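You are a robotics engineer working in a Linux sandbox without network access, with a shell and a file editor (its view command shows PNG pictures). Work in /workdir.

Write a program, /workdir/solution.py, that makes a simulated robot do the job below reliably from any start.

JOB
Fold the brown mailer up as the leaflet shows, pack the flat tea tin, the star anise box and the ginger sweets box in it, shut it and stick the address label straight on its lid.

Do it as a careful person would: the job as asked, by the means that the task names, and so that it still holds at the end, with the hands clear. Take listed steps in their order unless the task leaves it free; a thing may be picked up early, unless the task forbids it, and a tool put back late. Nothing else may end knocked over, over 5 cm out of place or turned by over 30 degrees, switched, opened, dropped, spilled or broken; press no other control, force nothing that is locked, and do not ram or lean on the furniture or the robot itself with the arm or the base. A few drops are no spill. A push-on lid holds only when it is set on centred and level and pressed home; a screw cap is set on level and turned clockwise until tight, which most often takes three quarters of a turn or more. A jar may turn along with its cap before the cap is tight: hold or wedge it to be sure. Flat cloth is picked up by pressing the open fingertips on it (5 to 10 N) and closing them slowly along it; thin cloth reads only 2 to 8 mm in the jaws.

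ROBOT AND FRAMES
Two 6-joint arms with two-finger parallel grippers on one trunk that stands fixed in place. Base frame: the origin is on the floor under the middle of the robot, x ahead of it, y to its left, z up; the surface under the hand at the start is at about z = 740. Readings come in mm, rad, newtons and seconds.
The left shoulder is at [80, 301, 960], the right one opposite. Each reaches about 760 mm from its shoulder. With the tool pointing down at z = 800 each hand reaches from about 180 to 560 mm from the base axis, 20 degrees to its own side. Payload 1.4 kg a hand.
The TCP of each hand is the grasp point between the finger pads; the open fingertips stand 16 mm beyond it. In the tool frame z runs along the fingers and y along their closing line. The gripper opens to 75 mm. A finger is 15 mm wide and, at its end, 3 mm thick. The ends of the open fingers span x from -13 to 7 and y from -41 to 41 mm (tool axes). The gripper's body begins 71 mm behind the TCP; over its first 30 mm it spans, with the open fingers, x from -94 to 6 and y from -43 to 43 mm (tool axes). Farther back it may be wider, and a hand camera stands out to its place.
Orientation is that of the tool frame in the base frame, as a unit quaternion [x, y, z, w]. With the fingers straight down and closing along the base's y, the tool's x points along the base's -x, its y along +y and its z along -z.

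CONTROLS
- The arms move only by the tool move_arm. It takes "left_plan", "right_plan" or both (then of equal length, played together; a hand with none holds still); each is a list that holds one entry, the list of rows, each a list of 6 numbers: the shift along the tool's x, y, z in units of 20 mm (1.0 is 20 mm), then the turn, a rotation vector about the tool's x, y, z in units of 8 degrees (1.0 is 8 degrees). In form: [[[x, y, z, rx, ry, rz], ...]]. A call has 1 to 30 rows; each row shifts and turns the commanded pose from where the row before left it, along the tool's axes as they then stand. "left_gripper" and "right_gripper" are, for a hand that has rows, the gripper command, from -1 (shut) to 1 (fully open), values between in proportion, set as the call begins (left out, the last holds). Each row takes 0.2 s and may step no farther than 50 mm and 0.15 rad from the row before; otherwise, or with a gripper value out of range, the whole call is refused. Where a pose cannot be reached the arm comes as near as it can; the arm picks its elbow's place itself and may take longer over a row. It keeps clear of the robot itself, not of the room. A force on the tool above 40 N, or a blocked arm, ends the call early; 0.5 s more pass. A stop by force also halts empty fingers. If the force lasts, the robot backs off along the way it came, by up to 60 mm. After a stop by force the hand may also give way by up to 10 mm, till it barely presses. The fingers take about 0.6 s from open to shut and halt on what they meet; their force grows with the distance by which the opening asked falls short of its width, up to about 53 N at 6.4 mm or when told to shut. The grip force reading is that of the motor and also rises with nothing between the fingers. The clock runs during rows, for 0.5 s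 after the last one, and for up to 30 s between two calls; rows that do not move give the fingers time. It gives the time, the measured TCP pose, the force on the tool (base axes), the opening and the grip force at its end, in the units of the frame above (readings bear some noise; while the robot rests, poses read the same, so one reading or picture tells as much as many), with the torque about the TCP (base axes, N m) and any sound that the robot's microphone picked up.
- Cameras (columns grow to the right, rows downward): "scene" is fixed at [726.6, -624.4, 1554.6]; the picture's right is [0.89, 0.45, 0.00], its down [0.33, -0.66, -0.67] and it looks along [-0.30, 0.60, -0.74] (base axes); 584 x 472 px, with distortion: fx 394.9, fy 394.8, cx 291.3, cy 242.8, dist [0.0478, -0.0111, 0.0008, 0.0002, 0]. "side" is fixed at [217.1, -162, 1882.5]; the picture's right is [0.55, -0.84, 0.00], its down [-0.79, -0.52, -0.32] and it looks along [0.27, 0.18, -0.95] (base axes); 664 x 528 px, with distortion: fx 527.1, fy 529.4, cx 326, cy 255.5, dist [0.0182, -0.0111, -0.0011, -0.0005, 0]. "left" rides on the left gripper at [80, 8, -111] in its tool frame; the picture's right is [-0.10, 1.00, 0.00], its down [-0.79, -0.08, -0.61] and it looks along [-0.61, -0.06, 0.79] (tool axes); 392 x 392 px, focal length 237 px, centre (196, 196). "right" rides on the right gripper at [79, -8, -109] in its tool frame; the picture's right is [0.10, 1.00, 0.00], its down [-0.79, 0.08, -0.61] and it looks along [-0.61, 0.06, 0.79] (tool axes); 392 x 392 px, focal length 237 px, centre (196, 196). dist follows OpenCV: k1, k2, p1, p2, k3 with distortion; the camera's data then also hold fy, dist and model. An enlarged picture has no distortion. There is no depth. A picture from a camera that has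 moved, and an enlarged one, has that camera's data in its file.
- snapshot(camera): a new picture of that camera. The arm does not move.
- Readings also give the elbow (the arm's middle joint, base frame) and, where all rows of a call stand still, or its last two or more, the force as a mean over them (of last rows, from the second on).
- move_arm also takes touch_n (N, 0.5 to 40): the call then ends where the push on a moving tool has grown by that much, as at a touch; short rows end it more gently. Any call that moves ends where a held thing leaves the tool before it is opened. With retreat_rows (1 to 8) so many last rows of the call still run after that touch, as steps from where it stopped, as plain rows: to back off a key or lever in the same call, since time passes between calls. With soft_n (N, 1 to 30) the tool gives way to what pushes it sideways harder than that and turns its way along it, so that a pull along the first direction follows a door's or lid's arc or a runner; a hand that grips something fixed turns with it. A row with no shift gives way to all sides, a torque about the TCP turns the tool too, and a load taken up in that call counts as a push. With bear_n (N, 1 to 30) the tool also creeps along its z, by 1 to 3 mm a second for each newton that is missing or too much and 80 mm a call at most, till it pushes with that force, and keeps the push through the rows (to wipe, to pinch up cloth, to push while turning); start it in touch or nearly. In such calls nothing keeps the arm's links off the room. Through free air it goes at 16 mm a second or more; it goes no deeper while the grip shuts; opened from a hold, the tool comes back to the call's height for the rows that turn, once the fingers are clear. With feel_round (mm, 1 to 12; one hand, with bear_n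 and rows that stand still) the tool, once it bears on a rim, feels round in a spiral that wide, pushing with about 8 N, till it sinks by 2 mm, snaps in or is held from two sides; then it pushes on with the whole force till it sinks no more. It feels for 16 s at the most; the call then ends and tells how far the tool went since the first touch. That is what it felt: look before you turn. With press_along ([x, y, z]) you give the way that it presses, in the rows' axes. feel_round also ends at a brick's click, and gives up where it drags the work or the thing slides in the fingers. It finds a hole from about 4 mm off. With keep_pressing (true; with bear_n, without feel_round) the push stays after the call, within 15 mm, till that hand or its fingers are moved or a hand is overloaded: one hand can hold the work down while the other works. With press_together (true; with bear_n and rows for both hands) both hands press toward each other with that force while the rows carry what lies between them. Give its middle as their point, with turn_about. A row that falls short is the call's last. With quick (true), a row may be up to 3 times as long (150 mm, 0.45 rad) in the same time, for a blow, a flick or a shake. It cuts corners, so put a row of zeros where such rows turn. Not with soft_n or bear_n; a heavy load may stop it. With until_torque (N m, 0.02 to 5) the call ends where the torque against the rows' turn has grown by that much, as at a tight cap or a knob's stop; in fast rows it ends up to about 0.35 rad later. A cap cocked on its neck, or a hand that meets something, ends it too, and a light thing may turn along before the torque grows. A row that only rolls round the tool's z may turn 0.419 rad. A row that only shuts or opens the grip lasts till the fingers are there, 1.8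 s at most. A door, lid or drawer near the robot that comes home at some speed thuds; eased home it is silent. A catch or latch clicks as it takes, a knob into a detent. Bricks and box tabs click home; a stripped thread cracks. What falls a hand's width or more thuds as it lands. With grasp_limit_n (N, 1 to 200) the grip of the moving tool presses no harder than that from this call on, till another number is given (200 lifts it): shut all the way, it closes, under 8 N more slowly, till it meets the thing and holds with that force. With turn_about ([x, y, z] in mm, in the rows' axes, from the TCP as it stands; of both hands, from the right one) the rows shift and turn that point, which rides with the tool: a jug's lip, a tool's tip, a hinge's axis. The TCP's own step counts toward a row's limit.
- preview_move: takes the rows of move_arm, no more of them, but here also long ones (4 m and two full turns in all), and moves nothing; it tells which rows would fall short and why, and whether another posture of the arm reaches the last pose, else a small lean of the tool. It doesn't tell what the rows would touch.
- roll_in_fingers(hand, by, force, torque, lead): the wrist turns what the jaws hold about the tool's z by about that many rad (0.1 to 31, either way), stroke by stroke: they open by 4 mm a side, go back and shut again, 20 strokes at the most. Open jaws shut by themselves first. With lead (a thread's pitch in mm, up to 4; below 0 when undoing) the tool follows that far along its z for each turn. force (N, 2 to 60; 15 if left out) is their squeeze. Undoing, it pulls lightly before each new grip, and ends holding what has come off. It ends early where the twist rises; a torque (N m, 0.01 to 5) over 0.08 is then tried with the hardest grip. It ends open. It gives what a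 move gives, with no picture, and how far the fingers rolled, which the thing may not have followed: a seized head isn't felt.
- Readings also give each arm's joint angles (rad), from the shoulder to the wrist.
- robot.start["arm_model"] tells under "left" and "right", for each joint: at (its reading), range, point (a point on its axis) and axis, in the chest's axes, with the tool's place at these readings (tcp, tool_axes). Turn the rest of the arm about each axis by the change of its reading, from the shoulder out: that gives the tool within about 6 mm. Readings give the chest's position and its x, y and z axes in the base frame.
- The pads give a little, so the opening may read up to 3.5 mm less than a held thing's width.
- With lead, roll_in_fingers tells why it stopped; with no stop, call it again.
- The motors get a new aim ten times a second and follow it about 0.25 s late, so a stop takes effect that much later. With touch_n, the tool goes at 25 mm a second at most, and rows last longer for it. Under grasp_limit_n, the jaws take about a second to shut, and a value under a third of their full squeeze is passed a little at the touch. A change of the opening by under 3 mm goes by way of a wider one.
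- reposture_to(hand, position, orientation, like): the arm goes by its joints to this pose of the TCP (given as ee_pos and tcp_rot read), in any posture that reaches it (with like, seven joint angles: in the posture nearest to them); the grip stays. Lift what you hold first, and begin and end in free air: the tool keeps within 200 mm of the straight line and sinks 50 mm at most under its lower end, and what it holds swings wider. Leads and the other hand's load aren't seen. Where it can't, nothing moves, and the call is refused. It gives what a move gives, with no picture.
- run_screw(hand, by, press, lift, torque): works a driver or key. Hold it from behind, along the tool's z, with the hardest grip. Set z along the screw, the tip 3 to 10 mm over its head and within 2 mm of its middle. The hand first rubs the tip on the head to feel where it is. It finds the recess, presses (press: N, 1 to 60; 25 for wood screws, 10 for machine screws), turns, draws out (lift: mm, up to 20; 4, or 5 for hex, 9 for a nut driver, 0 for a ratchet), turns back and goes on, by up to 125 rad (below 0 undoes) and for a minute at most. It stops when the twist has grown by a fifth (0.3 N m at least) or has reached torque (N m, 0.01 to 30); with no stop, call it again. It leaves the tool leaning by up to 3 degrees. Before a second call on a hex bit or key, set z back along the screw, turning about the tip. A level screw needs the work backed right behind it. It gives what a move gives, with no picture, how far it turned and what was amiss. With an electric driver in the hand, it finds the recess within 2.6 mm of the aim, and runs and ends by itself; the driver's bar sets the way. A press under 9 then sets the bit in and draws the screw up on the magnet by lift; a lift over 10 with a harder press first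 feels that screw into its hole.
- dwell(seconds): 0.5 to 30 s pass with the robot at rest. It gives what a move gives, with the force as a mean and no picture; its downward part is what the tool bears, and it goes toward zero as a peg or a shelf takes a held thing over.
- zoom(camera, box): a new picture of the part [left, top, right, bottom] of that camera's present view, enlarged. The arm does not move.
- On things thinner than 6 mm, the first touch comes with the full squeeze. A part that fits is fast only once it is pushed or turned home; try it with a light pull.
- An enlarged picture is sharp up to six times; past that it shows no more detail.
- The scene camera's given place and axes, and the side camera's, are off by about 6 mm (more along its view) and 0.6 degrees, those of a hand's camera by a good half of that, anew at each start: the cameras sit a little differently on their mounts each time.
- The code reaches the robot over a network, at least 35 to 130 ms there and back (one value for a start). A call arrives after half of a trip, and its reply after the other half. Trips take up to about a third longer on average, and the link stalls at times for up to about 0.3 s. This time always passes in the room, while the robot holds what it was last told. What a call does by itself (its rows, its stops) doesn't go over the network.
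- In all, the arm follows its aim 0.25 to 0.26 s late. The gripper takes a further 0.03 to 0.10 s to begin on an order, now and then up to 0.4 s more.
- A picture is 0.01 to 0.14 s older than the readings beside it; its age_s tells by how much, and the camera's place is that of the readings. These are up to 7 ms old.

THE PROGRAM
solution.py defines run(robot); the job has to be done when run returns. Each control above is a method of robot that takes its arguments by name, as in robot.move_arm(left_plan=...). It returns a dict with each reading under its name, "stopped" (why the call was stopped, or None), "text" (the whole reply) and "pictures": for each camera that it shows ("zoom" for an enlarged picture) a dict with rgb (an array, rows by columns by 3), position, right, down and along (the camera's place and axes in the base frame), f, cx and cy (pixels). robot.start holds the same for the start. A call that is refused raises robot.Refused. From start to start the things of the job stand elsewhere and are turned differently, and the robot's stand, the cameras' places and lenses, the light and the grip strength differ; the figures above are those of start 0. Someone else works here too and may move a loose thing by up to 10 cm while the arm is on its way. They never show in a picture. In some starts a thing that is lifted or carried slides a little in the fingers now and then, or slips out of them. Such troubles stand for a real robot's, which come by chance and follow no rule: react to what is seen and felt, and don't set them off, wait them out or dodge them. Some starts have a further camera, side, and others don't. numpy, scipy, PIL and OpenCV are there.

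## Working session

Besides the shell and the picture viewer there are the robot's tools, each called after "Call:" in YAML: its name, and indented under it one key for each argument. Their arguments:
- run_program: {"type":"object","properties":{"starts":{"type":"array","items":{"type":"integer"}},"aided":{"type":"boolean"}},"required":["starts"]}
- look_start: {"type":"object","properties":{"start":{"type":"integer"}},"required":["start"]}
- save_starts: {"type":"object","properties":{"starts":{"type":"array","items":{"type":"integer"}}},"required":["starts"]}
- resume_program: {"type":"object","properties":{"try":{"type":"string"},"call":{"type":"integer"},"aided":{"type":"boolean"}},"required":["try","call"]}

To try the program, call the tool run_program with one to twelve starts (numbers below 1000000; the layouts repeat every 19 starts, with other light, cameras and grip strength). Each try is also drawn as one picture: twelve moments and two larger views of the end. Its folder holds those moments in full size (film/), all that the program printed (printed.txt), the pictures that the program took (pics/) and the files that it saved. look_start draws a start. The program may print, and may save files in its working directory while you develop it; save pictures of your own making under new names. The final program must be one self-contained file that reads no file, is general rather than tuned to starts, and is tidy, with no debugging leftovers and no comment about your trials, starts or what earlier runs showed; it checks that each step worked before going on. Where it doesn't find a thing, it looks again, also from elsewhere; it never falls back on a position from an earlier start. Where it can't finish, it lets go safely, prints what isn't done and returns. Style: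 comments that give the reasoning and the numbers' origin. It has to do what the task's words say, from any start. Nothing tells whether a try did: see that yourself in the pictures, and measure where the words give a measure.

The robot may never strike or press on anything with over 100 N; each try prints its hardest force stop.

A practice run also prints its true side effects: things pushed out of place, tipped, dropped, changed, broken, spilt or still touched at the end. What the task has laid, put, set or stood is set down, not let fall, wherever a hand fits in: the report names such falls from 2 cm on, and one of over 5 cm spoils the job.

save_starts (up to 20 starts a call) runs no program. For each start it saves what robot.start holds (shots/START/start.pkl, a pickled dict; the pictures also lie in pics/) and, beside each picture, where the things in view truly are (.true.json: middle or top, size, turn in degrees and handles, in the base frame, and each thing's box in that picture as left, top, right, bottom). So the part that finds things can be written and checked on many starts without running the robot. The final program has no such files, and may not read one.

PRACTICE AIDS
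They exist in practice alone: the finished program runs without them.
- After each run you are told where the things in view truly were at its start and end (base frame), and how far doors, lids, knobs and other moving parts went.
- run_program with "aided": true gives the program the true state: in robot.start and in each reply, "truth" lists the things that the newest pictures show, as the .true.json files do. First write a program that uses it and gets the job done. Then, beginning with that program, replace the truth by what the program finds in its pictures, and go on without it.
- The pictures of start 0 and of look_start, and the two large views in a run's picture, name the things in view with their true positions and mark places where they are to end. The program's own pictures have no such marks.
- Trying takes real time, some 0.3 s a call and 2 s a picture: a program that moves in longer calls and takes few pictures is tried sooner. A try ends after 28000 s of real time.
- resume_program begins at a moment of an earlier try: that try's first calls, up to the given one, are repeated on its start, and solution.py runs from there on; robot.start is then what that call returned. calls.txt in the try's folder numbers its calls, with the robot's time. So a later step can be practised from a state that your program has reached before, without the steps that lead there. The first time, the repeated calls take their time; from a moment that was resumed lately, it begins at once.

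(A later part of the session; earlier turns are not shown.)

```bash
cd /workdir && cat src/00*.py src/10*.py src/20*.py src/30*.py
```

```text
import itertools

import cv2
import numpy as np
from scipy import ndimage
from scipy.optimize import least_squares
from scipy.spatial import cKDTree
from scipy.spatial.transform import Rotation

X, Y, Z = np.eye(3)


# ---------------------------------------------------------------- poses (4 x 4 matrices, mm and degrees)

def unit(v):
    v = np.asarray(v, float)
    return v / np.linalg.norm(v)


def pose(position=(0, 0, 0), axes=np.eye(3)):
    T = np.zeros(np.broadcast_shapes(np.shape(position)[:-1], np.shape(axes)[:-2]) + (4, 4))
    T[..., :3, :3], T[..., :3, 3], T[..., 3, 3] = axes, position, 1
    return T


def spin(k, angles):
    """Rotations about the k-th axis by an array of angles (rad)."""
    R = np.zeros(np.shape(angles) + (3, 3))
    i, j = (k + 1) % 3, (k + 2) % 3
    R[..., k, k], R[..., i, i], R[..., j, i] = 1, np.cos(angles), np.sin(angles)
    R[..., j, j], R[..., i, j] = R[..., i, i], -R[..., j, i]
    return R


def turn(axis, degrees, about=(0, 0, 0)):
    R = cv2.Rodrigues(unit(axis) * np.radians(degrees))[0]
    return pose(np.asarray(about, float) - R @ about, R)


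def twist(v):
    """The pose of a shift v[:3] (mm) and a rotation vector v[3:] (rad)."""
    return pose(v[:3], cv2.Rodrigues(np.array(v[3:6], float))[0])


def inverse(T):
    return pose(-T[:3, :3].T @ T[:3, 3], T[:3, :3].T)


def apply(T, points):
    return np.asarray(points, float) @ T[:3, :3].T + T[:3, 3]


def rotvec(R):
    return Rotation.from_matrix(R[:3, :3]).as_rotvec()


def heading(v):
    return np.degrees(np.arctan2(v[1], v[0]))


def toward(degrees, rise=0.0):
    """The unit vector with this heading that rises by so many degrees."""
    a, e = np.radians([degrees, rise])
    return np.array([np.cos(a) * np.cos(e), np.sin(a) * np.cos(e), np.sin(e)])


def wrap(degrees, period=360):
    return (degrees + period / 2) % period - period / 2


def level_pose(x, y, z, yaw):
    return pose((x, y, z)) @ turn(Z, yaw)


def blend(A, B, t):
    D = inverse(A) @ B
    return A @ twist(t * np.r_[D[:3, 3], rotvec(D)])


def gap(A, B):
    """How far apart two poses are: mm, degrees."""
    D = inverse(A) @ B
    return np.linalg.norm(D[:3, 3]), np.degrees(np.linalg.norm(rotvec(D)))


# ---------------------------------------------------------------- the arm's linkage
# Lengths and ranges are those of robot.start["arm_model"]. The angles here are: swing about z, three
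# pitches, the wrist's lean and its roll; the left and the right arm read them with mirrored signs.

UPPER_ARM, FOREARM, WRIST_LINK, ELBOW_CRANK = 264.0, 252.23, 74.0, 0.2402
WRIST_TO_TCP = np.array([44.0, 0.0, 166.3])
SHOULDER_OUT, SHOULDER_Z = 20.0, 960.0
ARM_BASE = {"left": np.array([60.0, 300.0, 0.0]), "right": np.array([60.0, -300.0, 0.0])}
JOINT_LOW = np.array([-2.58, -1.536, 0.035, -1.536, -1.536, -2.059])
JOINT_HIGH = np.array([2.58, 2.059, 3.054, 1.536, 1.536, 2.059])
STRAIGHT_DOWN = np.diag([-1.0, 1.0, -1.0])


def linkage(side, q):
    """The tool's pose, and a point and the axis of each joint, for one set of joint angles or many."""
    swung = spin(2, q[..., 0])
    upper = swung @ spin(1, q[..., 1])
    fore = upper @ spin(1, q[..., 2] - ELBOW_CRANK)
    pitched = fore @ spin(1, q[..., 3] + ELBOW_CRANK - np.pi)
    R = pitched @ spin(0, q[..., 4]) @ spin(2, q[..., 5]) @ STRAIGHT_DOWN
    links = [SHOULDER_Z * swung[..., 2], SHOULDER_OUT * swung[..., 0], UPPER_ARM * upper[..., 2],
             FOREARM * fore[..., 2], -WRIST_LINK * pitched[..., 2], 0 * R[..., 2]]
    points = ARM_BASE[side] + np.cumsum(np.stack(links, -2), -2)
    axes = np.stack([swung[..., 2]] + 3 * [swung[..., 1]] + [pitched[..., 0], -R[..., 2]], -2)
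    return pose(points[..., 5, :] + R @ WRIST_TO_TCP, R), points, axes


def joints_for(side, T):
    """The joint angles for tool poses, and the least room (degrees) that a joint has left; below 0 it is out of reach."""
    x, y, z = np.moveaxis(T[..., :3, 3] - T[..., :3, :3] @ WRIST_TO_TCP - ARM_BASE[side], -1, 0)
    swing = np.arctan2(y, x)
    M = spin(2, -swing) @ T[..., :3, :3] @ STRAIGHT_DOWN
    pitch, roll = np.arctan2(M[..., 0, 2], M[..., 2, 2]), np.arctan2(M[..., 1, 0], M[..., 1, 1])
    lean = -np.arcsin(np.clip(M[..., 1, 2], -1, 1))
    r = np.hypot(x, y) - SHOULDER_OUT + WRIST_LINK * np.sin(pitch)
    h = z - SHOULDER_Z + WRIST_LINK * np.cos(pitch)
    cosine = (r * r + h * h - UPPER_ARM ** 2 - FOREARM ** 2) / (2 * UPPER_ARM * FOREARM)
    bend = np.arccos(np.clip(cosine, -1, 1))
    shoulder = np.pi / 2 - np.arctan2(h, r) - np.arctan2(FOREARM * np.sin(bend), UPPER_ARM + FOREARM * np.cos(bend))
    elbow = bend + ELBOW_CRANK
    q = np.stack([swing, shoulder, elbow, pitch + np.pi - shoulder - elbow, lean, roll], -1)
    stretch = bend - 0.15 - 3 * np.maximum(cosine - 1, 0)
    return q, np.degrees(np.minimum(np.minimum(q - JOINT_LOW, JOINT_HIGH - q).min(-1), stretch))


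# ---------------------------------------------------------------- the mailer
# Its frame: the origin lies on the table under the middle of the floor panel, x runs to the right wall,
# y to the back wall. Outlines and creases are measured on an enlarged picture of the flat blank.

TABLE_Z = 740.0
CARD = 2.8


def both_halves(half):
    return half + [(-x, y) for x, y in half[::-1] if x]


def cut_blank():
    """Each panel by name: its parent, a point on its crease, the crease's axis and its outline."""
    panels = {
        "floor": (None, None, None, both_halves([(93.3, -59.1), (93.3, 59.1)])),
        "front": ("floor", (0, -59.1), -X, both_halves(
            [(0, -117), (5.5, -118.5), (9.5, -122.5), (11, -127.9), (90.5, -127.9), (90.5, -59.1)])),
        "back": ("floor", (0, 59.1), X, both_halves([(90.5, 59.1), (90.5, 128.3)])),
        "lid": ("back", (0, 128.3), X, both_halves([(82.7, 128.3), (82.7, 242.8)])),
        "flap": ("lid", (0, 242.8), X, both_halves(
            [(77.3, 242.8), (77.3, 283.5), (75.6, 291.9), (70.9, 299.1), (63.7, 303.8), (55.3, 305.5)])),
    }
    ear = [(90.5, 62.3), (141, 62.3), (144.5, 65.7), (144.5, 110.2), (120, 123.9), (90.5, 126)]
    for s, side in ((1, "right"), (-1, "left")):
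        for name, parent, crease, outline in (
                ("front ear", "front", 90.0, [(x, -y) for x, y in ear[::-1]]),
                ("back ear", "back", 90.0, ear),
                ("wall", "floor", 93.3, [(93.3, -60.5), (162.5, -60.5), (162.5, 60.5), (93.3, 60.5)]),
                ("rim", side + " wall", 162.5, [(162.5, -56.5), (169.1, -56.3), (169.1, 56.3), (162.5, 56.5)]),
                ("liner", side + " rim", 169.1, [(169.1, -56.3), (235.7, -53.7), (235.7, 53.7), (169.1, 56.3)]),
                ("wing", "lid", 81.4, [(82.7, 130.6), (92, 132), (102, 136), (112, 142.5), (121.5, 151.5),
                                       (131, 163), (141.7, 179.5), (141.7, 215.3), (82.7, 236.3)])):
            panels[side + " " + name] = (parent, (s * crease, 0), -s * Y, [(s * x, y) for x, y in outline[::s]])
    return panels


PANELS = cut_blank()


def folded(angles):
    """For each panel the move from its place in the flat blank to its place at these crease angles."""
    moves = {"floor": np.eye(4)}
    for name, (parent, crease, axis, _) in PANELS.items():
        if parent:
            moves[name] = moves[parent] @ turn(axis, angles.get(name, 0.0), (*crease, CARD / 2))
    return moves


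def panel_at(spot):
    return max(PANELS, key=lambda name: cv2.pointPolygonTest(np.array(PANELS[name][3], np.float32), np.array(spot, float), True))


def cut_edges(spacing=4.0):
    """Points along the flat blank's cut edge, on its upper face, and their outward normals."""
    outlines = [np.array(p[3], np.float32) for p in PANELS.values()]
    points, normals = [], []
    for outline in outlines:
        for a, b in zip(outline, np.roll(outline, -1, 0)):
            n = int(round(np.linalg.norm(b - a) / spacing))
            outward = unit([b[1] - a[1], a[0] - b[0]])
            for t in (np.arange(n) + 0.5) / max(n, 1):
                p = a + t * (b - a)
                if all(cv2.pointPolygonTest(o, tuple(p + d * outward), False) < 0 for o in outlines for d in (1, 8)):
                    points.append((*p, CARD))
                    normals.append((*outward, 0))
    points, normals = np.array(points), np.array(normals)
    at_tab = (abs(points[:, 0]) > 235) & (abs(abs(points[:, 1]) - 31) < 14)
    return points[~at_tab], normals[~at_tab]


BLANK_EDGE = cut_edges()
PRESS_SPOTS = np.array([(x, y) for *_, outline in PANELS.values() for x in range(-225, 226, 15) for y in range(-120, 300, 15)
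                        if cv2.pointPolygonTest(np.array(outline, np.float32), (x, y), True) > 16], float)


# ---------------------------------------------------------------- pictures

class View:
    """A picture without lens distortion, and the pose of its camera (x right, y down, z ahead)."""

    def __init__(self, picture, gains=1.0):
        self.K = np.array([[picture["f"], 0, picture["cx"] - 0.5],
                           [0, picture.get("fy", picture["f"]), picture["cy"] - 0.5], [0, 0, 1.0]])
        self.rgb = np.asarray(np.multiply(picture["rgb"], gains), np.float32)
        if picture.get("dist") is not None:
            self.rgb = cv2.undistort(self.rgb, self.K, np.array(picture["dist"], float))
        self.size = np.array(self.rgb.shape[1::-1])
        self.tones = tones(cv2.GaussianBlur(self.rgb, (0, 0), 0.7))
        axes = np.c_[picture["right"], picture["down"], picture["along"]]
        self.given = pose(picture["position"], Rotation.from_matrix(axes).as_matrix())
        self.camera = self.given

    def project(self, points, camera=None):
        M = self.K @ inverse(self.camera if camera is None else camera)[:3]
        u, v, w = M[:, :3] @ np.reshape(points, (-1, 3)).T + M[:, 3:]
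        return np.where(w > 1, np.array([u, v]) / np.maximum(w, 1), -999).T.reshape(np.shape(points)[:-1] + (2,))

    def rays(self, pixels):
        pixels = np.asarray(pixels, float)
        local = np.concatenate([(pixels - self.K[:2, 2]) / np.diag(self.K)[:2], np.ones_like(pixels[..., :1])], -1)
        return local @ self.camera[:3, :3].T / np.linalg.norm(local, axis=-1, keepdims=True)

    def sample(self, pixels):
        """The colours at a 2-D array of pixels; black outside the picture."""
        return cv2.remap(self.rgb, np.clip(pixels, -9, 9999).astype(np.float32), None, cv2.INTER_LINEAR)

    def tones_at(self, pixels):
        """Brightness, warmth and tint at a 2-D array of pixels; not a number where the picture doesn't show them."""
        return np.moveaxis(cv2.remap(self.tones, np.clip(pixels, -9, 9999).astype(np.float32), None, cv2.INTER_LINEAR,
                                     borderValue=3 * [np.nan]), -1, 0)

    def hide(self, middles, radii):
        """Blot out what these balls cover."""
        columns, rows = self.size
        rays = self.rays(np.stack(np.meshgrid(np.arange(1.5, columns + 2, 4), np.arange(1.5, rows + 2, 4)), -1))
        away = middles - self.camera[:3, 3]
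        tangents = np.sum(away ** 2, 1) - radii ** 2
        # The balls round a hand's own camera are left out.
        covered = (rays @ away[tangents > 1600].T > np.sqrt(tangents[tangents > 1600])).any(-1)
        covered = ndimage.binary_dilation(covered)
        self.tones[np.kron(covered, np.ones((4, 4), bool))[:rows, :columns]] = np.nan


def tones(rgb):
    """Brightness, warmth (red over blue) and tint (green over the other two) as logarithms.

    A shadow changes only the first, and a camera's cast adds the same to all things.
    """
    r, g, b = np.moveaxis(np.log(rgb + 4), -1, 0)
    return np.stack([(r + g + b) / 3, r - b, g - (r + b) / 2], -1)


def ramp(value, none, full):
    return np.clip((value - none) / (full - none), 0, 1)


def card_on_table(view, points, normals, camera, reach):
    """Seek the step from card to table across each model edge point, up to reach pixels off.

    Returns the pixels found, the edges' normals in the picture and which of them are clear steps.
    """
    at = view.project(points, camera)
    along = view.project(points + np.cross(Z, normals), camera) - at
    across = np.c_[along[:, 1], -along[:, 0]] / (np.linalg.norm(along, axis=1, keepdims=True) + 1e-9)
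    across *= np.sign(np.sum(across * (view.project(points + normals, camera) - at), 1, keepdims=True))
    pad = 10
    offsets = np.arange(-2 * reach - pad, 2 * reach + pad + 1) * 0.5
    rgb = view.sample(at[:, None] + across[:, None] * offsets[:, None])
    warm = tones(ndimage.uniform_filter1d(rgb, 3, axis=1))[..., 1]
    inner, outer = warm[:, :-2 * pad], warm[:, 2 * pad:]
    # Red less most of blue is near zero both on the table and on the card's dark cut face.
    brown = rgb[..., 0] - 0.8 * rgb[..., 2]
    fall = -ndimage.gaussian_filter1d(brown, 1.5, axis=1, order=1)
    score = np.where((inner > 0.22) & (outer < 0.1) & (inner - outer > 0.5), fall[:, pad:-pad], 0)
    best = pad + np.argmax(score * (1 - 0.3 * abs(offsets[pad:-pad]) / reach), 1)
    a, b, c = (fall[np.arange(len(at)), best + k] for k in (-1, 0, 1))
    found = (score.max(1) > 1) & (b >= a) & (b >= c)
    shift = offsets[best] + 0.25 * (c - a) / np.maximum(2 * b - a - c, 1e-6)
    return at + across * np.where(found, shift, 0)[:, None], across, found


def camera_from_blank(view, camera, reaches):
    """Refine a camera's pose in the flat blank's frame. Returns it with its information matrix, or None."""
    points, normals = BLANK_EDGE
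    for reach in reaches:
        pixels, across, found = card_on_table(view, points, normals, camera, reach)
        if found.sum() < 60:
            return None

        def misfit(v):
            off = np.sum((view.project(points[found], camera @ twist(v)) - pixels[found]) * across[found], 1)
            return np.r_[off, 0.02 * reach * v * [1, 1, 1, 100, 100, 100]]

        fit = least_squares(misfit, np.zeros(6), loss="cauchy", f_scale=reach / 5, x_scale=[1, 1, 1, .005, .005, .005])
        camera = camera @ twist(fit.x)
    close = abs(fit.fun[:-6]) < 0.3 * reaches[-1]
    if close.sum() < max(80, 0.8 * len(close)):
        return None
    # Neighbouring edge points err alike, so each counts as good to half a pixel only.
    jacobian = fit.jac[:-6][close] / 0.5
    return camera, jacobian.T @ jacobian
```

```bash
cd /workdir && cat src/35*.py src/40*.py src/45*.py
```

```text
# ---------------------------------------------------------------- finding things by their outlines

class Look:
    """How a thing shows: points on its upper rim, their outward normals, how deep its sides go, and a test of
    the tones just inside and just outside the rim. The thing's frame lies on the table."""

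    def __init__(self, points, normals, depth, test, size, period=360):
        self.points, self.normals, self.depth, self.test = points, normals, depth, test
        self.size, self.period = size, period
        self.per_mm = np.degrees(1 / np.linalg.norm(points[:, :2], axis=1).mean())

    def match(self, view, spots, yaw, z, width, shares, most):
        """For each spot, how much of the rim passes the test when sampled at these shares of a width to either side."""
        R, stride = spin(2, np.radians(yaw)), 1 + len(self.points) // most
        rim, normals = self.points[::stride] @ R.T + np.c_[spots, np.full(len(spots), z)][:, None], self.normals[::stride] @ R.T
        # A side that faces the camera is part of the thing's outline down to its foot.
        rim[..., 2] -= self.depth * (np.einsum("ijk,jk->ij", view.camera[:3, 3] - rim, normals) > 0)
        pixels = view.project(rim)
        across = view.project(rim + width * normals) - pixels
        # Colours bleed over some three pixels.
        across *= np.maximum(1, 3 / (np.hypot(across[..., :1], across[..., 1:]) + 1e-9))
        return np.mean([np.nan_to_num(self.test(view.tones_at(pixels - s * across), view.tones_at(pixels + s * across))).mean(1)
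                        for s in shares], 0)

    def refine(self, views, x, y, yaw, z=TABLE_Z):
        """Climb to the best match. Returns its pose, and the share of the rim that each view shows there."""
        around = np.array([(i, j) for i in range(-2, 3) for j in range(-2, 3)])
        for step in np.geomspace(self.size / 3, 0.3, 7):
            spots, yaws = (x, y) + step * around, yaw + step * self.per_mm * np.arange(-2, 3)
            shares = np.array([[self.match(view, spots, a, z, 2.5 * step, (0.3, 0.65, 1), 120) for a in yaws] for view in views])
            i, j = np.unravel_index(shares.sum(0).argmax(), shares.shape[1:])
            (x, y), yaw = spots[j], yaws[i]
        return level_pose(x, y, z, yaw), shares[:, i, j]

    def seek(self, views, low, high, yaws=None, z=TABLE_Z):
        """Search a stretch of the table, and refine the three likeliest places."""
        spots = np.stack(np.meshgrid(*(np.arange(a, b + 1, self.size) for a, b in zip(low, high))), -1).reshape(-1, 2)
        yaws = np.arange(*(yaws or (0, self.period)), self.size * self.per_mm)
        # A first pass at three turns thins the spots out.
        for tried, keep in ((yaws[len(yaws) // 6::len(yaws) // 3], 500), (yaws, None)):
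            shares = np.array([sum(self.match(view, spots, a, z, self.size, [0.7], 40) for view in views) for a in tried])
            order = np.argsort(-shares.max(0))[:keep]
            spots, shares = spots[order], shares[:, order]
        found = []
        for _ in range(3):
            i, j = np.unravel_index(shares.argmax(), shares.shape)
            found.append(self.refine(views, *spots[j], yaws[i], z))
            shares[np.ix_(abs(wrap(yaws - yaws[i], self.period)) < 40, np.linalg.norm(spots - spots[j], axis=1) < 3 * self.size)] = 0
        return max(found, key=lambda f: f[1].sum())


def rectangle(width, length, T, spacing=6.0):
    """Points along a rectangle that lies round the origin of T, and their outward normals."""
    sides = [(s * a / 2 * n + t * b * np.cross(Z, n), s * n) for n, a, b in ((X, width, length), (Y, length, width))
             for s in (1, -1) for t in np.linspace(-0.42, 0.42, int(b / spacing))]
    points, normals = map(np.array, zip(*sides))
    return apply(T, points), normals @ T[:3, :3].T


def card_edge(inner, outer):
    return ramp(inner[1] - outer[1], 0.3, 0.65) * ramp(abs(inner[2] - 0.06), 0.2, 0.12)


def label_edge(inner, outer):
    return ramp(inner[0] - outer[0], 0.1, 0.7) * ramp(abs(inner[1] - 0.13), 0.3, 0.2) * ramp(np.hypot(outer[1], 2 * outer[2]), 0.5, 0.35)


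def leaflet_edge(inner, outer):
    return ramp(inner[1] - outer[1], 0.08, 0.22) * ramp(inner[1], 0.42, 0.32) * ramp(inner[0] - outer[0], -0.1, 0.25)


def colour_edge(warmth, tint):
    """A test for the rim of a thing whose colour lies this far from grey."""
    a, b = (float(c / (warmth ** 2 + (2.5 * tint) ** 2)) for c in (warmth, 2.5 * tint))

    def strength(tone):
        u, v = tone[1] - 0.13, 2.5 * tone[2]
        return ramp(a * u + b * v - 1.2 * abs(b * u - a * v), 0.2, 0.65)

    return lambda inner, outer: np.maximum(strength(inner) - strength(outer), 0)


# Width, length and height. A good's frame lies under the middle of its base, with y along its length.
GOODS = {"star anise box": np.array([46.0, 75.0, 16.0]), "ginger sweets box": np.array([48.0, 80.0, 16.0]),
         "flat tea tin": np.array([52.0, 85.0, 17.0])}
GOOD_COLOURS = {"star anise box": (0.95, -0.38), "ginger sweets box": (1.25, 0.4), "flat tea tin": (-0.3, 0.47)}
# The label's frame lies at its middle, with y toward the end that still sticks to the feeder.
LABEL_SIZE, LABEL_ON_FEEDER = (60.0, 90.0), pose(75 * Z)
# The leaflet's frame lies at the middle of its lower edge, with y toward its back.
LEAFLET_SHEET = turn(X, 61) @ pose(151 * Y)

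LOOKS = {"blank": Look(*BLANK_EDGE, 0, card_edge, 22),
         "feeder": Look(*rectangle(*LABEL_SIZE, LABEL_ON_FEEDER), 0, label_edge, 10),
         "leaflet": Look(*rectangle(420, 302, LEAFLET_SHEET, 15), 0, leaflet_edge, 20),
         **{name: Look(*rectangle(w, n, pose(h * Z)), h, colour_edge(*GOOD_COLOURS[name]), 9, 180) for name, (w, n, h) in GOODS.items()}}


# ---------------------------------------------------------------- where a hand truly is

TIP = np.array([2.0, 0.0, 16.0])
# N m per rad, from how far each joint trails its aim under a known force.
JOINT_STIFFNESS = np.array([300.0, 400.0, 250.0, 22.0, 18.0, 10.0])


def gravity_torques(T, points, axes):
    """The torque (N m) of the arm's own weight at each joint, from rough masses of its links."""
    masses = np.array([0.0, 1.5, 1.0, 0.5, 0.4, 0.55])[:, None]
    p = np.moveaxis(points, -2, 0)
    centres = np.stack([p[0], (p[1] + p[2]) / 2, (p[2] + p[3]) / 2, 0.3 * p[3] + 0.7 * p[4] + 50 * axes[..., 4, :],
                        p[4], T[..., :3, :] @ (-44, 0, -95, 1)], -2)
    beyond = np.triu(np.ones((6, 6)))
    levers = beyond @ (masses * centres) - (beyond @ masses) * points
    return 9.81e-3 * (levers[..., 0] * axes[..., 1] - levers[..., 1] * axes[..., 0])


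def pressing(side, T, force):
    """The pose to aim at so that the soft joints leave the tool at T and its tip pushes with this force."""
    q = joints_for(side, T)[0]
    there, points, axes = linkage(side, q)
    torques = np.sum(axes * np.cross(apply(T, TIP) - points, force), 1) / 1000
    return linkage(side, q + torques / JOINT_STIFFNESS)[0] @ inverse(there) @ T


class Arm:
    """One arm: the pose that it was last told, and a model of how its true pose differs from its readings."""

    # The model's terms with their usual size and spread: zero errors of the joints, their give per N m,
    # their play, shift and tilt of the arm's base, shift and turn of the camera on its mount.
    USUAL = np.r_[np.zeros(6), np.radians([0, .02, .02, .25, .25, 0, 0, 0, 0, .15, .08, 0]), np.zeros(11)]
    SPREAD = np.r_[np.radians([1.5, 1.2, 1.2, 2.5, 2.5, 2.5, 0, .05, .08, .25, .25, 0, 0, .03, .03, .15, .1, 0]),
                   10, 10, 6, np.radians([1.2, 1.5]), 3, 3, 4, np.radians([.4, .4, .4])]
    # What play is left over from one picture to the next, mostly at the two joints that gravity doesn't load.
    PLAY = np.radians([.07, .02, .02, .05, .08, .15])

    def __init__(self, side, reply):
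        self.side = side
        self.terms = self.USUAL.copy()
        self.sightings = []
        self.take(reply)
        self.aim = self.read
        self.mount = inverse(self.read) @ View(reply["pictures"][side]).given if side in reply.get("pictures", {}) else None

    def take(self, reply):
        self.read = pose(reply[self.side + "_ee_pos"], Rotation.from_quat(reply[self.side + "_tcp_rot"]).as_matrix())
        self.opening = reply[self.side + "_opening"]
        self.force = np.array(reply[self.side + "_force"])

    def base(self, terms):
        foot = ARM_BASE[self.side] + SHOULDER_Z * Z
        return pose(foot) @ twist(np.r_[terms[18:23], 0]) @ pose(-foot)

    def joint_errors(self, q, terms):
        load = gravity_torques(*linkage(self.side, q))
        return terms[:6] + terms[6:12] * load + terms[12:18] * np.tanh(load / 0.05)

    def true_of(self, read, terms=None):
        terms = self.terms if terms is None else terms
        q = joints_for(self.side, read)[0]
        # The last factor restores what the linkage can't, for a pose just out of its reach.
        return (self.base(terms) @ linkage(self.side, q + self.joint_errors(q + terms[:6], terms))[0]
                @ np.linalg.inv(linkage(self.side, q)[0]) @ read)

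    def joints(self, T):
        """The joint readings that put the tool truly at T, and the least room (degrees) that they leave."""
        q, room = joints_for(self.side, inverse(self.base(self.terms)) @ T)
        q = q - self.joint_errors(q, self.terms)
        return q, np.minimum(room, np.degrees(np.minimum(q - JOINT_LOW, JOINT_HIGH - q).min(-1)))

    def read_of(self, T):
        return linkage(self.side, self.joints(T)[0])[0]

    @property
    def pose(self):
        return self.true_of(self.read)

    @property
    def goal(self):
        return self.true_of(self.aim)

    def camera(self, read=None, terms=None):
        terms = self.terms if terms is None else terms
        return self.true_of(self.read if read is None else read, terms) @ self.mount @ twist(terms[23:])

    def learn(self, camera, information):
        """Refit the model, given one more true pose of the camera."""
        _, points, axes = linkage(self.side, joints_for(self.side, self.read)[0])
        play = np.c_[np.cross(axes, camera[:3, 3] - points) @ camera[:3, :3], axes @ camera[:3, :3]].T * self.PLAY
        noise = np.linalg.inv(information) + play @ play.T + np.diag([.1, .1, .1, 3e-4, 3e-4, 3e-4]) ** 2
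        self.sightings.append((self.read, inverse(camera), np.linalg.inv(np.linalg.cholesky(noise))))
        reads, seen, weights = map(np.array, zip(*self.sightings))

        def misfit(x):
            D = seen @ self.camera(reads, self.USUAL + self.SPREAD * x)
            offs = np.c_[D[:, :3, 3], Rotation.from_matrix(D[:, :3, :3]).as_rotvec()]
            return np.r_[(weights @ offs[..., None]).ravel(), x]

        first = (self.terms - self.USUAL) / np.maximum(self.SPREAD, 1e-12)
        fit = least_squares(misfit, first, loss="soft_l1", f_scale=2.5, max_nfev=12)
        self.terms = self.USUAL + self.SPREAD * fit.x
        return np.sqrt(np.mean(fit.fun[:-len(first)] ** 2))


# ---------------------------------------------------------------- keeping clear

def hand_balls():
    """The hand as balls (x, y, z, radius, share of the opening), from the figures given and pictures of it."""
    balls = []
    # A finger is a wedge of 15 degrees whose one edge runs straight while the other flares toward -x.
    for z, back in ((13.5, -3), (8, -8), (2, -13), (-6, -19), (-16, -27), (-28, -37), (-41, -52), (-54, -80)):
        r = max(2.5, 1.25 + 0.15 * (16 - z))
        for x in np.linspace(7 - r, back, int(np.ceil((7 - r - back) / (2.2 * r))) + 1):
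            balls += [(x, s * (1.25 + 0.15 * (16 - z)), z, r, s / 2) for s in (1, -1)]
    balls += [(x, y, -80, 15, 0) for x in (-8, -32, -56, -80) for y in (-29, 0, 29)]
    balls += [(-44, 0, z, 32, 0) for z in (-112, -140, -166)] + [(-80, 0, -108, 18, 0)]
    balls += [(x, 0, -111, 12, 0) for x in (0, 20, 40, 60)] + [(80, 0, -111, 24, 0)]
    return np.array(balls)


HAND_BALLS = hand_balls()
# So many balls come first that make up the fingers' ends, which may touch the work.
FINGER_ENDS = int((HAND_BALLS[:, 2] > -20).sum())
# The clearance that each ball would like: little at the fingertips, whose place is known best.
ELBOW_ROOM = np.r_[np.minimum(4 + 0.2 * (16 - HAND_BALLS[:, 2]), 20), [25] * 12]
# The skin of the shut fingers' ends.
FINGER_SKIN = np.array([(x, y, 16 - s) for s in np.arange(0, 40, 2.0) for x in np.linspace(-3 - 0.84 * s, 7, 3 + int(s / 10))
                        for y in (-2.6 - 0.27 * s, 2.6 + 0.27 * s)])


def arm_balls(side, T, opening):
    """Middles and radii of balls that cover the whole arm with its tool at T (one pose or many)."""
    _, p, axes = linkage(side, joints_for(side, T)[0])
    local = HAND_BALLS[:, :3] + np.outer(HAND_BALLS[:, 4] * opening, Y)
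    hand = local @ np.swapaxes(T[..., :3, :3], -1, -2) + T[..., None, :3, 3]
    p, lean = np.moveaxis(p, -2, 0), axes[..., 4, :]
    wrist = [p[4] + 62 * lean, (p[3] + p[4]) / 2 + 40 * lean]
    links = [p[k] + t * (p[k + 1] - p[k]) for k in (1, 2) for t in (0.2, 0.4, 0.6, 0.8, 1.0)]
    return np.concatenate([hand, np.stack(wrist + links, -2)], -2), np.r_[HAND_BALLS[:, 3], [40] * 12]


class Prism:
    """An obstacle: a convex outline in the frame T, between two heights."""

    def __init__(self, T, outline, low, high):
        self.frame, self.half = T @ pose((0, 0, (low + high) / 2)), (high - low) / 2
        self.outline = cv2.convexHull(np.array(outline, np.float32))[:, 0]
        edges = np.roll(self.outline, -1, 0) - self.outline
        self.normals = edges[:, ::-1] * (1, -1) / np.linalg.norm(edges, axis=1, keepdims=True)
        self.offsets = np.sum(self.normals * self.outline, 1)

    def distance(self, points):
        local = apply(inverse(self.frame), points.reshape(-1, 3)).T
        aside, above = (self.normals @ local[:2] - self.offsets[:, None]).max(0), abs(local[2]) - self.half
        outside = np.sqrt(np.maximum(aside, 0) ** 2 + np.maximum(above, 0) ** 2)
        return (outside + np.minimum(np.maximum(aside, above), 0)).reshape(points.shape[:-1])


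class Balls:
    """An arm as an obstacle to the other one."""

    def __init__(self, middles, radii):
        self.groups = [(cKDTree(middles[radii == r]), r) for r in np.unique(radii[radii > 11.9])]
        self.groups += [(cKDTree(middles[(radii > low) & (radii <= high)]), high - 1) for low, high in ((0, 5), (5, 11.9))]
        self.all = cKDTree(middles)

    def distance(self, points):
        distance = np.full(points.shape[:-1], 80.0)
        near = self.all.query(points, distance_upper_bound=120, eps=0.2)[0] < 120
        distance[near] = np.min([tree.query(points[near])[0] - r for tree, r in self.groups], 0)
        return distance


def block(T, low, high):
    return Prism(T, [(x, y) for x in (low[0], high[0]) for y in (low[1], high[1])], low[2], high[2])


def panel_prisms(place, angles):
    return {name: Prism(place @ move, PANELS[name][3], 0, CARD) for name, move in folded(angles).items()}


def clearance(side, T, opening, obstacles):
    middles, radii = arm_balls(side, T, opening)
    return np.min([(o.distance(middles) - radii).min(-1) for o in obstacles.values()], 0)


def strain(arm, poses, opening, obstacles, touching=()):
    """A cost for each pose: 0 with room all round, about 1 for each thing that it grazes, and far more for a clash."""
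    room = arm.joints(poses)[1]
    cost = np.where(room < 0, 1e4, 1.5 * np.maximum(1 - room / 22, 0) ** 2 + np.maximum(8 - room, 0) ** 2)
    middles, radii = arm_balls(arm.side, poses[room >= 0], opening)
    for name, obstacle in obstacles.items():
        clear = obstacle.distance(middles) - radii
        clear[:, :FINGER_ENDS] += 99 * (name in touching)
        near = np.clip(1 - clear / ELBOW_ROOM, 0, 1) ** 2
        cost[room >= 0] += 2 * near[:, FINGER_ENDS:].max(1) + near[:, :FINGER_ENDS].max(1) + np.maximum(-clear, 0).sum(1)
    return cost


def stances():
    """Orientations of a hand about 14 degrees apart that point level or down, and the neighbours of each."""
    axes = [spin(2, a) @ spin(1, np.radians(90 + dip)) @ spin(2, np.radians(np.arange(0, 360, 15)))
            for dip in (90, 78, 66, 54, 43, 32, 21, 10)
            for a in np.linspace(0, 2 * np.pi, int(26 * np.cos(np.radians(dip))) + 1, endpoint=False)]
    axes = np.concatenate(axes)
    apart, neighbours = cKDTree(axes.reshape(-1, 9)).query(axes.reshape(-1, 9), 24)
    return axes, neighbours, np.degrees(apart / np.sqrt(2))


STANCES, NEIGHBOURS, APART = stances()

# The table, the slab that carries the arms and the mast on it, with the room that the robot keeps round them.
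FURNITURE = {"table": block(np.eye(4), (-500, -2000, 0), (2000, 2000, TABLE_Z)),
             "slab": block(np.eye(4), (-70, -430, 810), (182, 430, 870)),
             "mast": block(np.eye(4), (-100, -60, 0), (40, 60, 1700))}


def obstacle(name, T):
    if name == "feeder":
        return block(T, (-56, -22, 0), (56, 94, 74))
    if name == "leaflet":
        # The easel is a triangle seen from its side.
        return Prism(T @ pose(axes=np.c_[Y, Z, X]), [(-8, 0), (146, 275), (240, 0)], -215, 215)
    return block(T, GOODS[name] * (-0.5, -0.5, 0), GOODS[name] * (0.5, 0.5, 1))
```

```bash
cd /workdir && cat src/50*.py src/55*.py
```

```text
# ---------------------------------------------------------------- moving

class Trouble(Exception):
    """A step did not come off."""


SIDES = ("left", "right")
OTHER = {"left": "right", "right": "left"}
SIGN = {"left": -1, "right": 1}


def hand(tip, pointing, edge, opening=0.0, finger=0):
    """The tool pose with the fingertips (or finger +1 or -1 alone) at tip, and the fingers' straight edge toward edge."""
    z = unit(pointing)
    x = unit(edge - z * np.dot(edge, z))
    axes = np.c_[x, np.cross(z, x), z]
    return pose(np.asarray(tip, float) - axes @ (TIP + finger * opening / 2 * Y), axes)


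class Rig:
    """Both arms, moved in true poses."""

    def __init__(self, robot):
        self.robot = robot
        self.arms = {side: Arm(side, robot.start) for side in SIDES}
        self.random = np.random.default_rng(0)
        self.heard = ""
        self.holding, self.farthest = {}, {}
        # What is known of the room: the mailer's place and crease angles, and the poses of the other things.
        self.place, self.angles, self.things = None, {}, {}

    def obstacles(self, side, place=None, angles=None):
        other = self.arms[OTHER[side]]
        found = {**FURNITURE, "arm": Balls(*arm_balls(other.side, other.pose, other.opening))}
        found.update({name: obstacle(name, T) for name, T in self.things.items()})
        if self.place is not None:
            found.update(panel_prisms(self.place if place is None else place, angles or self.angles))
        return found

    def call(self, control, **arguments):
        reply = getattr(self.robot, control)(**arguments)
        for arm in self.arms.values():
            arm.take(reply)
        self.heard += reply["text"]
        return reply

    def move(self, paths, step=20.0, swing=7.0, openings=None, **options):
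        """Take each hand in paths through its true poses, all in step. Tells whether they ran to the end."""
        paths = {side: [self.arms[side].goal] + list(path) for side, path in paths.items()}
        aims = {side: [] for side in paths}
        for k in range(1, max(map(len, paths.values()))):
            legs = {side: (path[min(k, len(path)) - 1], path[min(k, len(path) - 1)]) for side, path in paths.items()}
            n = int(np.ceil(max(max(np.divide(gap(*leg), (step, swing))) for leg in legs.values()) + 1e-6))
            for side, leg in legs.items():
                aims[side] += [self.arms[side].read_of(blend(*leg, (i + 1) / n)) for i in range(n)]
        for first in range(0, len(aims[side]), 30):
            arguments = dict(options)
            for side in paths:
                poses = [self.arms[side].aim] + aims[side][first:first + 30]
                steps = [inverse(A) @ B for A, B in zip(poses, poses[1:])]
                arguments[side + "_plan"] = [[np.r_[D[:3, 3] / 20, np.degrees(rotvec(D)) / 8].tolist() for D in steps]]
                if side in (openings or {}):
                    arguments[side + "_gripper"] = float(np.clip(openings[side] / 37.5 - 1, -1, 1))
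            reply = self.call("move_arm", **arguments)
            cut_short = bool(reply["stopped"]) or "out of reach" in reply["text"]
            for side in paths:
                self.arms[side].aim = self.arms[side].read if cut_short else aims[side][first:first + 30][-1]
            if reply["stopped"] and len(paths) == 1:
                # A stop also makes the other hand's measured pose its commanded one, so its hold has to be renewed.
                other = self.arms[OTHER[side]]
                goal, other.aim = other.goal, other.read
                if other.side in self.holding and "limit" not in reply["stopped"]:
                    self.go(other.side, goal)
            if cut_short:
                return False
        return True

    def go(self, side, *poses, opening=None, **options):
        return self.move({side: poses}, openings=None if opening is None else {side: opening}, **options)

    def set_opening(self, side, opening, **options):
        self.go(side, self.arms[side].goal, opening=opening, **options)

    def route(self, side, start, end, opening, margin=12.0):
        """Tool poses that lead from start to end clear of all obstacles; None if none is found.

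        It tries the straight way in joint angles, then grows a tree from either end (RRT-connect).
        """
        arm, obstacles = self.arms[side], self.obstacles(side)
        base = arm.base(arm.terms)

        def tool(q):
            return base @ linkage(side, q)[0]

        ends = [joints_for(side, inverse(base) @ T)[0] for T in (start, end)]
        low = np.minimum.reduce([JOINT_LOW + 0.07 + [0, 0, 0.45, 0, 0, 0], *ends])
        high = np.maximum.reduce([JOINT_HIGH - 0.07, *ends])
        # About how far the hand goes for one rad of each joint.
        lever = np.array([400, 400, 350, 230, 170, 90])
        # An end may lie nearer to things than the margin; the way has to draw clear from there.
        at_ends = np.minimum(clearance(side, tool(np.array(ends)), opening, obstacles), margin) - 0.5

        def free(a, b):
            q = np.linspace(a, b, int(np.linalg.norm((b - a) * lever) / 8) + 2)
            needed = (at_ends + 0.12 * np.linalg.norm((q[:, None] - ends) * lever, axis=2)).min(1)
            return (clearance(side, tool(q), opening, obstacles) >= np.minimum(needed, margin)).all()

        way = ends if free(*ends) else None
        trees = [([q], [None]) for q in ends]
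        for k in range(2500):
            if way:
                break
            middle = ends[0] + self.random.uniform() * (ends[1] - ends[0])
            sample = np.clip(middle + self.random.normal(0, [.25, .3, .35, .45, .45, .5]) - [0, .2, 0, 0, 0, 0], low, high)
            nodes, parents = trees[k % 2]
            near = int(np.argmin(np.linalg.norm((np.array(nodes) - sample) * lever, axis=1)))
            stride = self.random.uniform(20, 140) / np.linalg.norm((sample - nodes[near]) * lever)
            q = nodes[near] + (sample - nodes[near]) * min(1.0, stride)
            if not free(nodes[near], q):
                continue
            nodes.append(q)
            parents.append(near)
            far = int(np.argmin(np.linalg.norm((np.array(trees[1 - k % 2][0]) - q) * lever, axis=1)))
            if free(q, trees[1 - k % 2][0][far]):
                halves = []
                for (nodes, parents), i in zip(trees, (far, -1) if k % 2 else (-1, far)):
                    halves.append([])
                    while i is not None:
                        halves[-1].append(nodes[i])
                        i = parents[i]
                way = halves[0][::-1] + halves[1]
        if not way:
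            return None

        def spaced(way):
            return [way[0]] + [q for a, b in zip(way, way[1:])
                               for q in np.linspace(a, b, int(np.linalg.norm((b - a) * lever) / 32) + 2)[1:]]

        for _ in range(2 * (len(way) > 2)):
            dense, way = spaced(way)[::-1], [way[-1]]
            while len(dense) > 1:
                reach = next((i for i in range(len(dense) - 1, 1, -1) if free(dense[0], dense[i])), 1)
                way.append(dense[reach])
                dense = dense[reach:]
        return [tool(q) for q in spaced(way)[1:]]

    def travel(self, side, end, opening=None, margin=12.0):
        arm = self.arms[side]
        if arm.joints(end)[1] < 0:
            raise Trouble(f"the {side} hand can't reach {end[:3, 3].round()}")
        for _ in range(3):
            way = self.route(side, arm.goal, end, max(arm.opening, opening or 0), margin)
            if way is None:
                margin /= 2
            elif self.go(side, *way, opening=opening, step=42.0, swing=8.2):
                break
        else:
            raise Trouble(f"the {side} hand found no way to {end[:3, 3].round()}")
        if gap(arm.read, arm.aim)[0] > 12:
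            note("resync", side)
            arm.aim = arm.read
            self.go(side, end)

    def let_go(self, side):
        """Undo a hold, which is noted as the opening that frees it and the shifts that lead away from it."""
        if side in self.holding:
            T, (opening, shifts) = self.arms[side].pose, self.holding.pop(side)
            if opening:
                self.go(side, T, opening=opening, grasp_limit_n=200)
            self.go(side, *pose(shifts) @ T, step=14)

    def bent(self, **angles):
        """A state of the mailer: its place and its crease angles."""
        return self.place, {**self.angles, **angles}

    def checked(self, side, costs, what):
        note("plan", side, what, np.round(costs, 1))
        if max(costs) > 12:
            raise Trouble(f"the {side} hand has no room to {what}")

    def best(self, side, ways, opening, what, touching=(), extra=0.0, states=None):
        """Of several ways (runs of poses, one for each state), the one with the most room."""
        ways = np.array(ways)
        states, openings = states or ways.shape[1] * [self.bent()], np.broadcast_to(opening, ways.shape[1])
        costs = np.array([strain(self.arms[side], ways[:, k], openings[k], self.obstacles(side, *state), touching)
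                          for k, state in enumerate(states)])
        best = np.argmin(costs.max(0) + costs.mean(0) + extra)
        note("path", ways[best], side, states, costs[:, best], openings[np.argmax(costs[:, best])])
        self.checked(side, costs[:, best], what)
        return list(ways[best])


# ---------------------------------------------------------------- looking round

# Where the mailer is folded, its front toward the robot: both wrists have the most room there.
WORK_PLACE = level_pose(412, 105, TABLE_Z, -81)
# Where a free hand keeps its camera: near the body and high up, out of the other hand's way.
PERCH = {"left": np.array([215.0, 370.0, 1040.0]), "right": np.array([215.0, -170.0, 1040.0])}
# The part of the table that is searched for each thing, and the turns that it may have.
HAUNTS = {"blank": ((260, -300), (640, 420)), "feeder": ((220, -560), (680, -80), (-180, 0)),
          "leaflet": ((500, -620), (860, -60), (-135, -45)), **{name: ((200, -60), (830, 700)) for name in GOODS}}
TABLE_GRID = np.array([(x, y, TABLE_Z) for x in range(150, 1100, 10) for y in range(-800, 1000, 10)])
CARD_RGB = np.array([160.0, 128.0, 90.0])


class Scout(Rig):
    def __init__(self, robot):
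        super().__init__(robot)
        # For each fixed camera a first view, whose pose is put right later; for each camera the gains that undo its cast.
        self.fixed = {name: View(picture) for name, picture in robot.start.get("pictures", {}).items() if name in ("scene", "side")}
        self.gains = {}
        self.table_seen = np.zeros(len(TABLE_GRID), bool)

    def masked(self, view):
        for side, arm in self.arms.items():
            view.hide(*arm_balls(side, arm.pose, arm.opening))
        return view

    def hand_view(self, side):
        view = View(self.robot.snapshot(camera=side)["pictures"][side], self.gains.get(side, 1.0))
        view.camera = self.arms[side].camera()
        return self.masked(view)

    def fixed_view(self, name, middle=None, radius=300.0):
        """A fixed camera's whole picture, or the part round a point enlarged."""
        first = self.fixed[name]
        size = first.size
        half = size if middle is None else first.K[0, 0] * radius / np.linalg.norm(middle - first.camera[:3, 3]) * size / size[0]
        if half[0] > 0.45 * size[0]:
            picture = self.robot.snapshot(camera=name)["pictures"][name]
        else:
            at = np.clip(first.project(middle), half + 1, size - half - 1)
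            picture = self.robot.zoom(camera=name, box=np.r_[at - half, at + half].tolist())["pictures"]["zoom"]
        view = View(picture, self.gains.get(name, 1.0))
        view.camera = first.camera @ inverse(first.given) @ view.given
        return self.masked(view)

    def aim_camera(self, side, target, spot=None):
        """Bring a hand's camera to about this spot, with the target just clear of the shut fingers in its picture."""
        arm, spot = self.arms[side], PERCH[side] if spot is None else spot
        shifts = np.array([(x, y, z) for x in (-40, 0, 40, 80) for y in (-90, -45, 0, 45, 90) for z in (-50, 0, 50)])
        poses = []
        for camera in spot + shifts:
            ahead = unit(target - camera)
            T = hand((0, 0, 0), ahead, -toward(heading(ahead))) @ turn(Y, 19)
            poses.append([pose(camera - (T @ arm.mount)[:3, 3]) @ T])
        T, = self.best(side, poses, 0, "look", extra=np.sum((shifts / 130) ** 2, 1))
        if max(gap(T, arm.goal)) > 0.5 or arm.opening > 3:
            self.travel(side, T, opening=0)

    def watch(self, side, target, spot=None):
        self.aim_camera(side, target, spot)
        return self.hand_view(side)

    def park(self, *sides):
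        for side in sides:
            self.let_go(side)
            self.aim_camera(side, apply(WORK_PLACE, (0, 35, 45)))

    def balance(self, name, view):
        spots = apply(self.place, [(*spot, CARD) for spot in PRESS_SPOTS])
        pixels = view.project(spots)[None]
        on_card = view.tones_at(pixels)[1] > 0.3
        if on_card.sum() > 20:
            self.gains[name] = self.gains.get(name, 1.0) * CARD_RGB / np.percentile(view.sample(pixels)[on_card], 70, axis=0)

    def find_blank(self):
        """Find the flat blank, and correct the fixed cameras by it. All later poses are reckoned from this place."""
        for attempt in range(3):
            views = [self.fixed_view(name) for name in self.fixed]
            views += [self.hand_view(side) for side in SIDES if attempt == 2]
            self.place, shares = LOOKS["blank"].seek(views, *HAUNTS["blank"])
            note("blank", shares * 100)
            if shares.max() > 0.25:
                break
            self.place = None
            for side, s in SIGN.items():
                self.aim_camera(side, WORK_PLACE[:3, 3], PERCH[side] - (1 - attempt) * s * 200 * Y)
        else:
            raise Trouble("the flat mailer is not to be seen")
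        self.angles = dict.fromkeys(list(PANELS)[1:], 0.0)
        for name, first in self.fixed.items():
            view = self.fixed_view(name, apply(self.place, 80 * Y))
            fit = camera_from_blank(view, inverse(self.blank_in(view)) @ view.camera, (10, 5, 3, 2))
            if fit:
                view.camera = self.place @ fit[0]
                first.camera = view.camera @ inverse(view.given) @ first.given
                self.balance(name, view)
                note("fixed", name, np.array(gap(first.camera, first.given)))

    def blank_in(self, view):
        """Where a camera that is some degrees off sees the blank."""
        spot, yaw = self.place[:2, 3], heading(self.place[:3, 0])
        return LOOKS["blank"].seek([view], spot - 88, spot + 88, (yaw - 14, yaw + 15))[0]

    def calibrate(self, side, low, high, count):
        """Learn the arm's errors from pictures of the flat blank, taken in postures that differ as much as may be."""
        arm, place, known = self.arms[side], self.place, len(self.arms[side].sightings)
        edge = apply(place, BLANK_EDGE[0][::4])
        poses = pose(self.random.uniform(low, high, (12000, 3)), self.random.choice(STANCES[STANCES[:, 2, 2] < -0.3], 12000))

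        def shows_blank(T):
            # The lower half of the picture is filled by the gripper.
            local = apply(inverse(T @ arm.mount), edge)
            slopes = local[:, :2] / np.maximum(local[:, 2:], 1)
            slopes = slopes[(abs(slopes - (0, -0.38)) < (0.76, 0.39)).all(1)]
            return len(slopes) >= 33 and np.linalg.eigvalsh(np.cov(slopes.T))[0] >= 0.175 ** 2

        poses = np.array([T for T in poses[joints_for(side, poses)[1] > 8] if shows_blank(T)]).reshape(-1, 4, 4)[:800]
        stations = poses[clearance(side, poses, 75, self.obstacles(side)) > 28][:200]
        if len(stations) < count:
            raise Trouble(f"the {side} hand can't get a view of the blank")
        postures = joints_for(side, stations)[0] * [2.5, 1.5, 1, 1, 1.5, 1]
        chosen = [int(np.argmax(stations[:, 2, 3]))]
        while len(chosen) < count + 4:
            chosen.append(int(np.argmax(np.linalg.norm(postures[:, None] - postures[chosen], axis=2).min(1))))
        order, rest = chosen[:1], chosen[1:count]
        while rest:
            order.append(min(rest, key=lambda i: abs(postures[i] - postures[order[-1]]).max()))
            rest.remove(order[-1])
        for i in order + chosen[count:]:
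            way = self.route(side, arm.goal, stations[i], 75, margin=25)
            if way is None or not self.go(side, *way, way[-1], opening=75, step=42.0, swing=8.2):
                continue
            view = self.hand_view(side)
            seen_at = self.blank_in(view) if len(arm.sightings) < 5 else place
            fit = camera_from_blank(view, inverse(seen_at) @ view.camera, (18, 12, 6, 3, 2))
            if fit:
                view.camera = place @ fit[0]
                note("learn", side, gap(view.camera, arm.camera()), arm.learn(view.camera, fit[1]))
                if side not in self.gains:
                    self.balance(side, view)
            if len(arm.sightings) == known + count:
                return
        raise Trouble(f"the {side} hand's camera can't make out the blank")

    def survey(self, side, names):
        """Find these things on one hand's half of the table, from more and more places till all are seen."""
        s, missing = -SIGN[side], list(names)
        views = [self.fixed_view(name) for name in self.fixed if name in self.gains]
        for y, near, far in ((320, (370, 390), (620, 300)), (150, (340, 260), (600, 140)), (480, (360, 560), (600, 520))):
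            views += [self.watch(side, np.array([x, s * aim, TABLE_Z]), np.array([190, s * y, 1080])) for x, aim in (near, far)]
            for name in list(missing):
                T, shares = LOOKS[name].seek(views, *HAUNTS[name])
                note("found", name, T, shares)
                if shares.max() > (0.17 if name == "leaflet" else 0.4):
                    self.things[name] = T
                    missing.remove(name)
            for view in views[-2:]:
                light, warmth, _ = view.tones_at(view.project(TABLE_GRID).reshape(95, -1, 2))
                self.table_seen |= ndimage.binary_opening((warmth < -0.03) & (light > 4.2), np.ones((5, 5))).ravel()
            note("views", "survey", views)
            if not missing:
                return
        if missing != ["leaflet"]:
            raise Trouble("not to be seen: the " + ", the ".join(missing))

    def on_table(self, points):
        """The table top is convex, so it covers the hull of all that was seen of it."""
        return Prism(np.eye(4), TABLE_GRID[self.table_seen, :2], 0, 2000).distance(points) < 0
```

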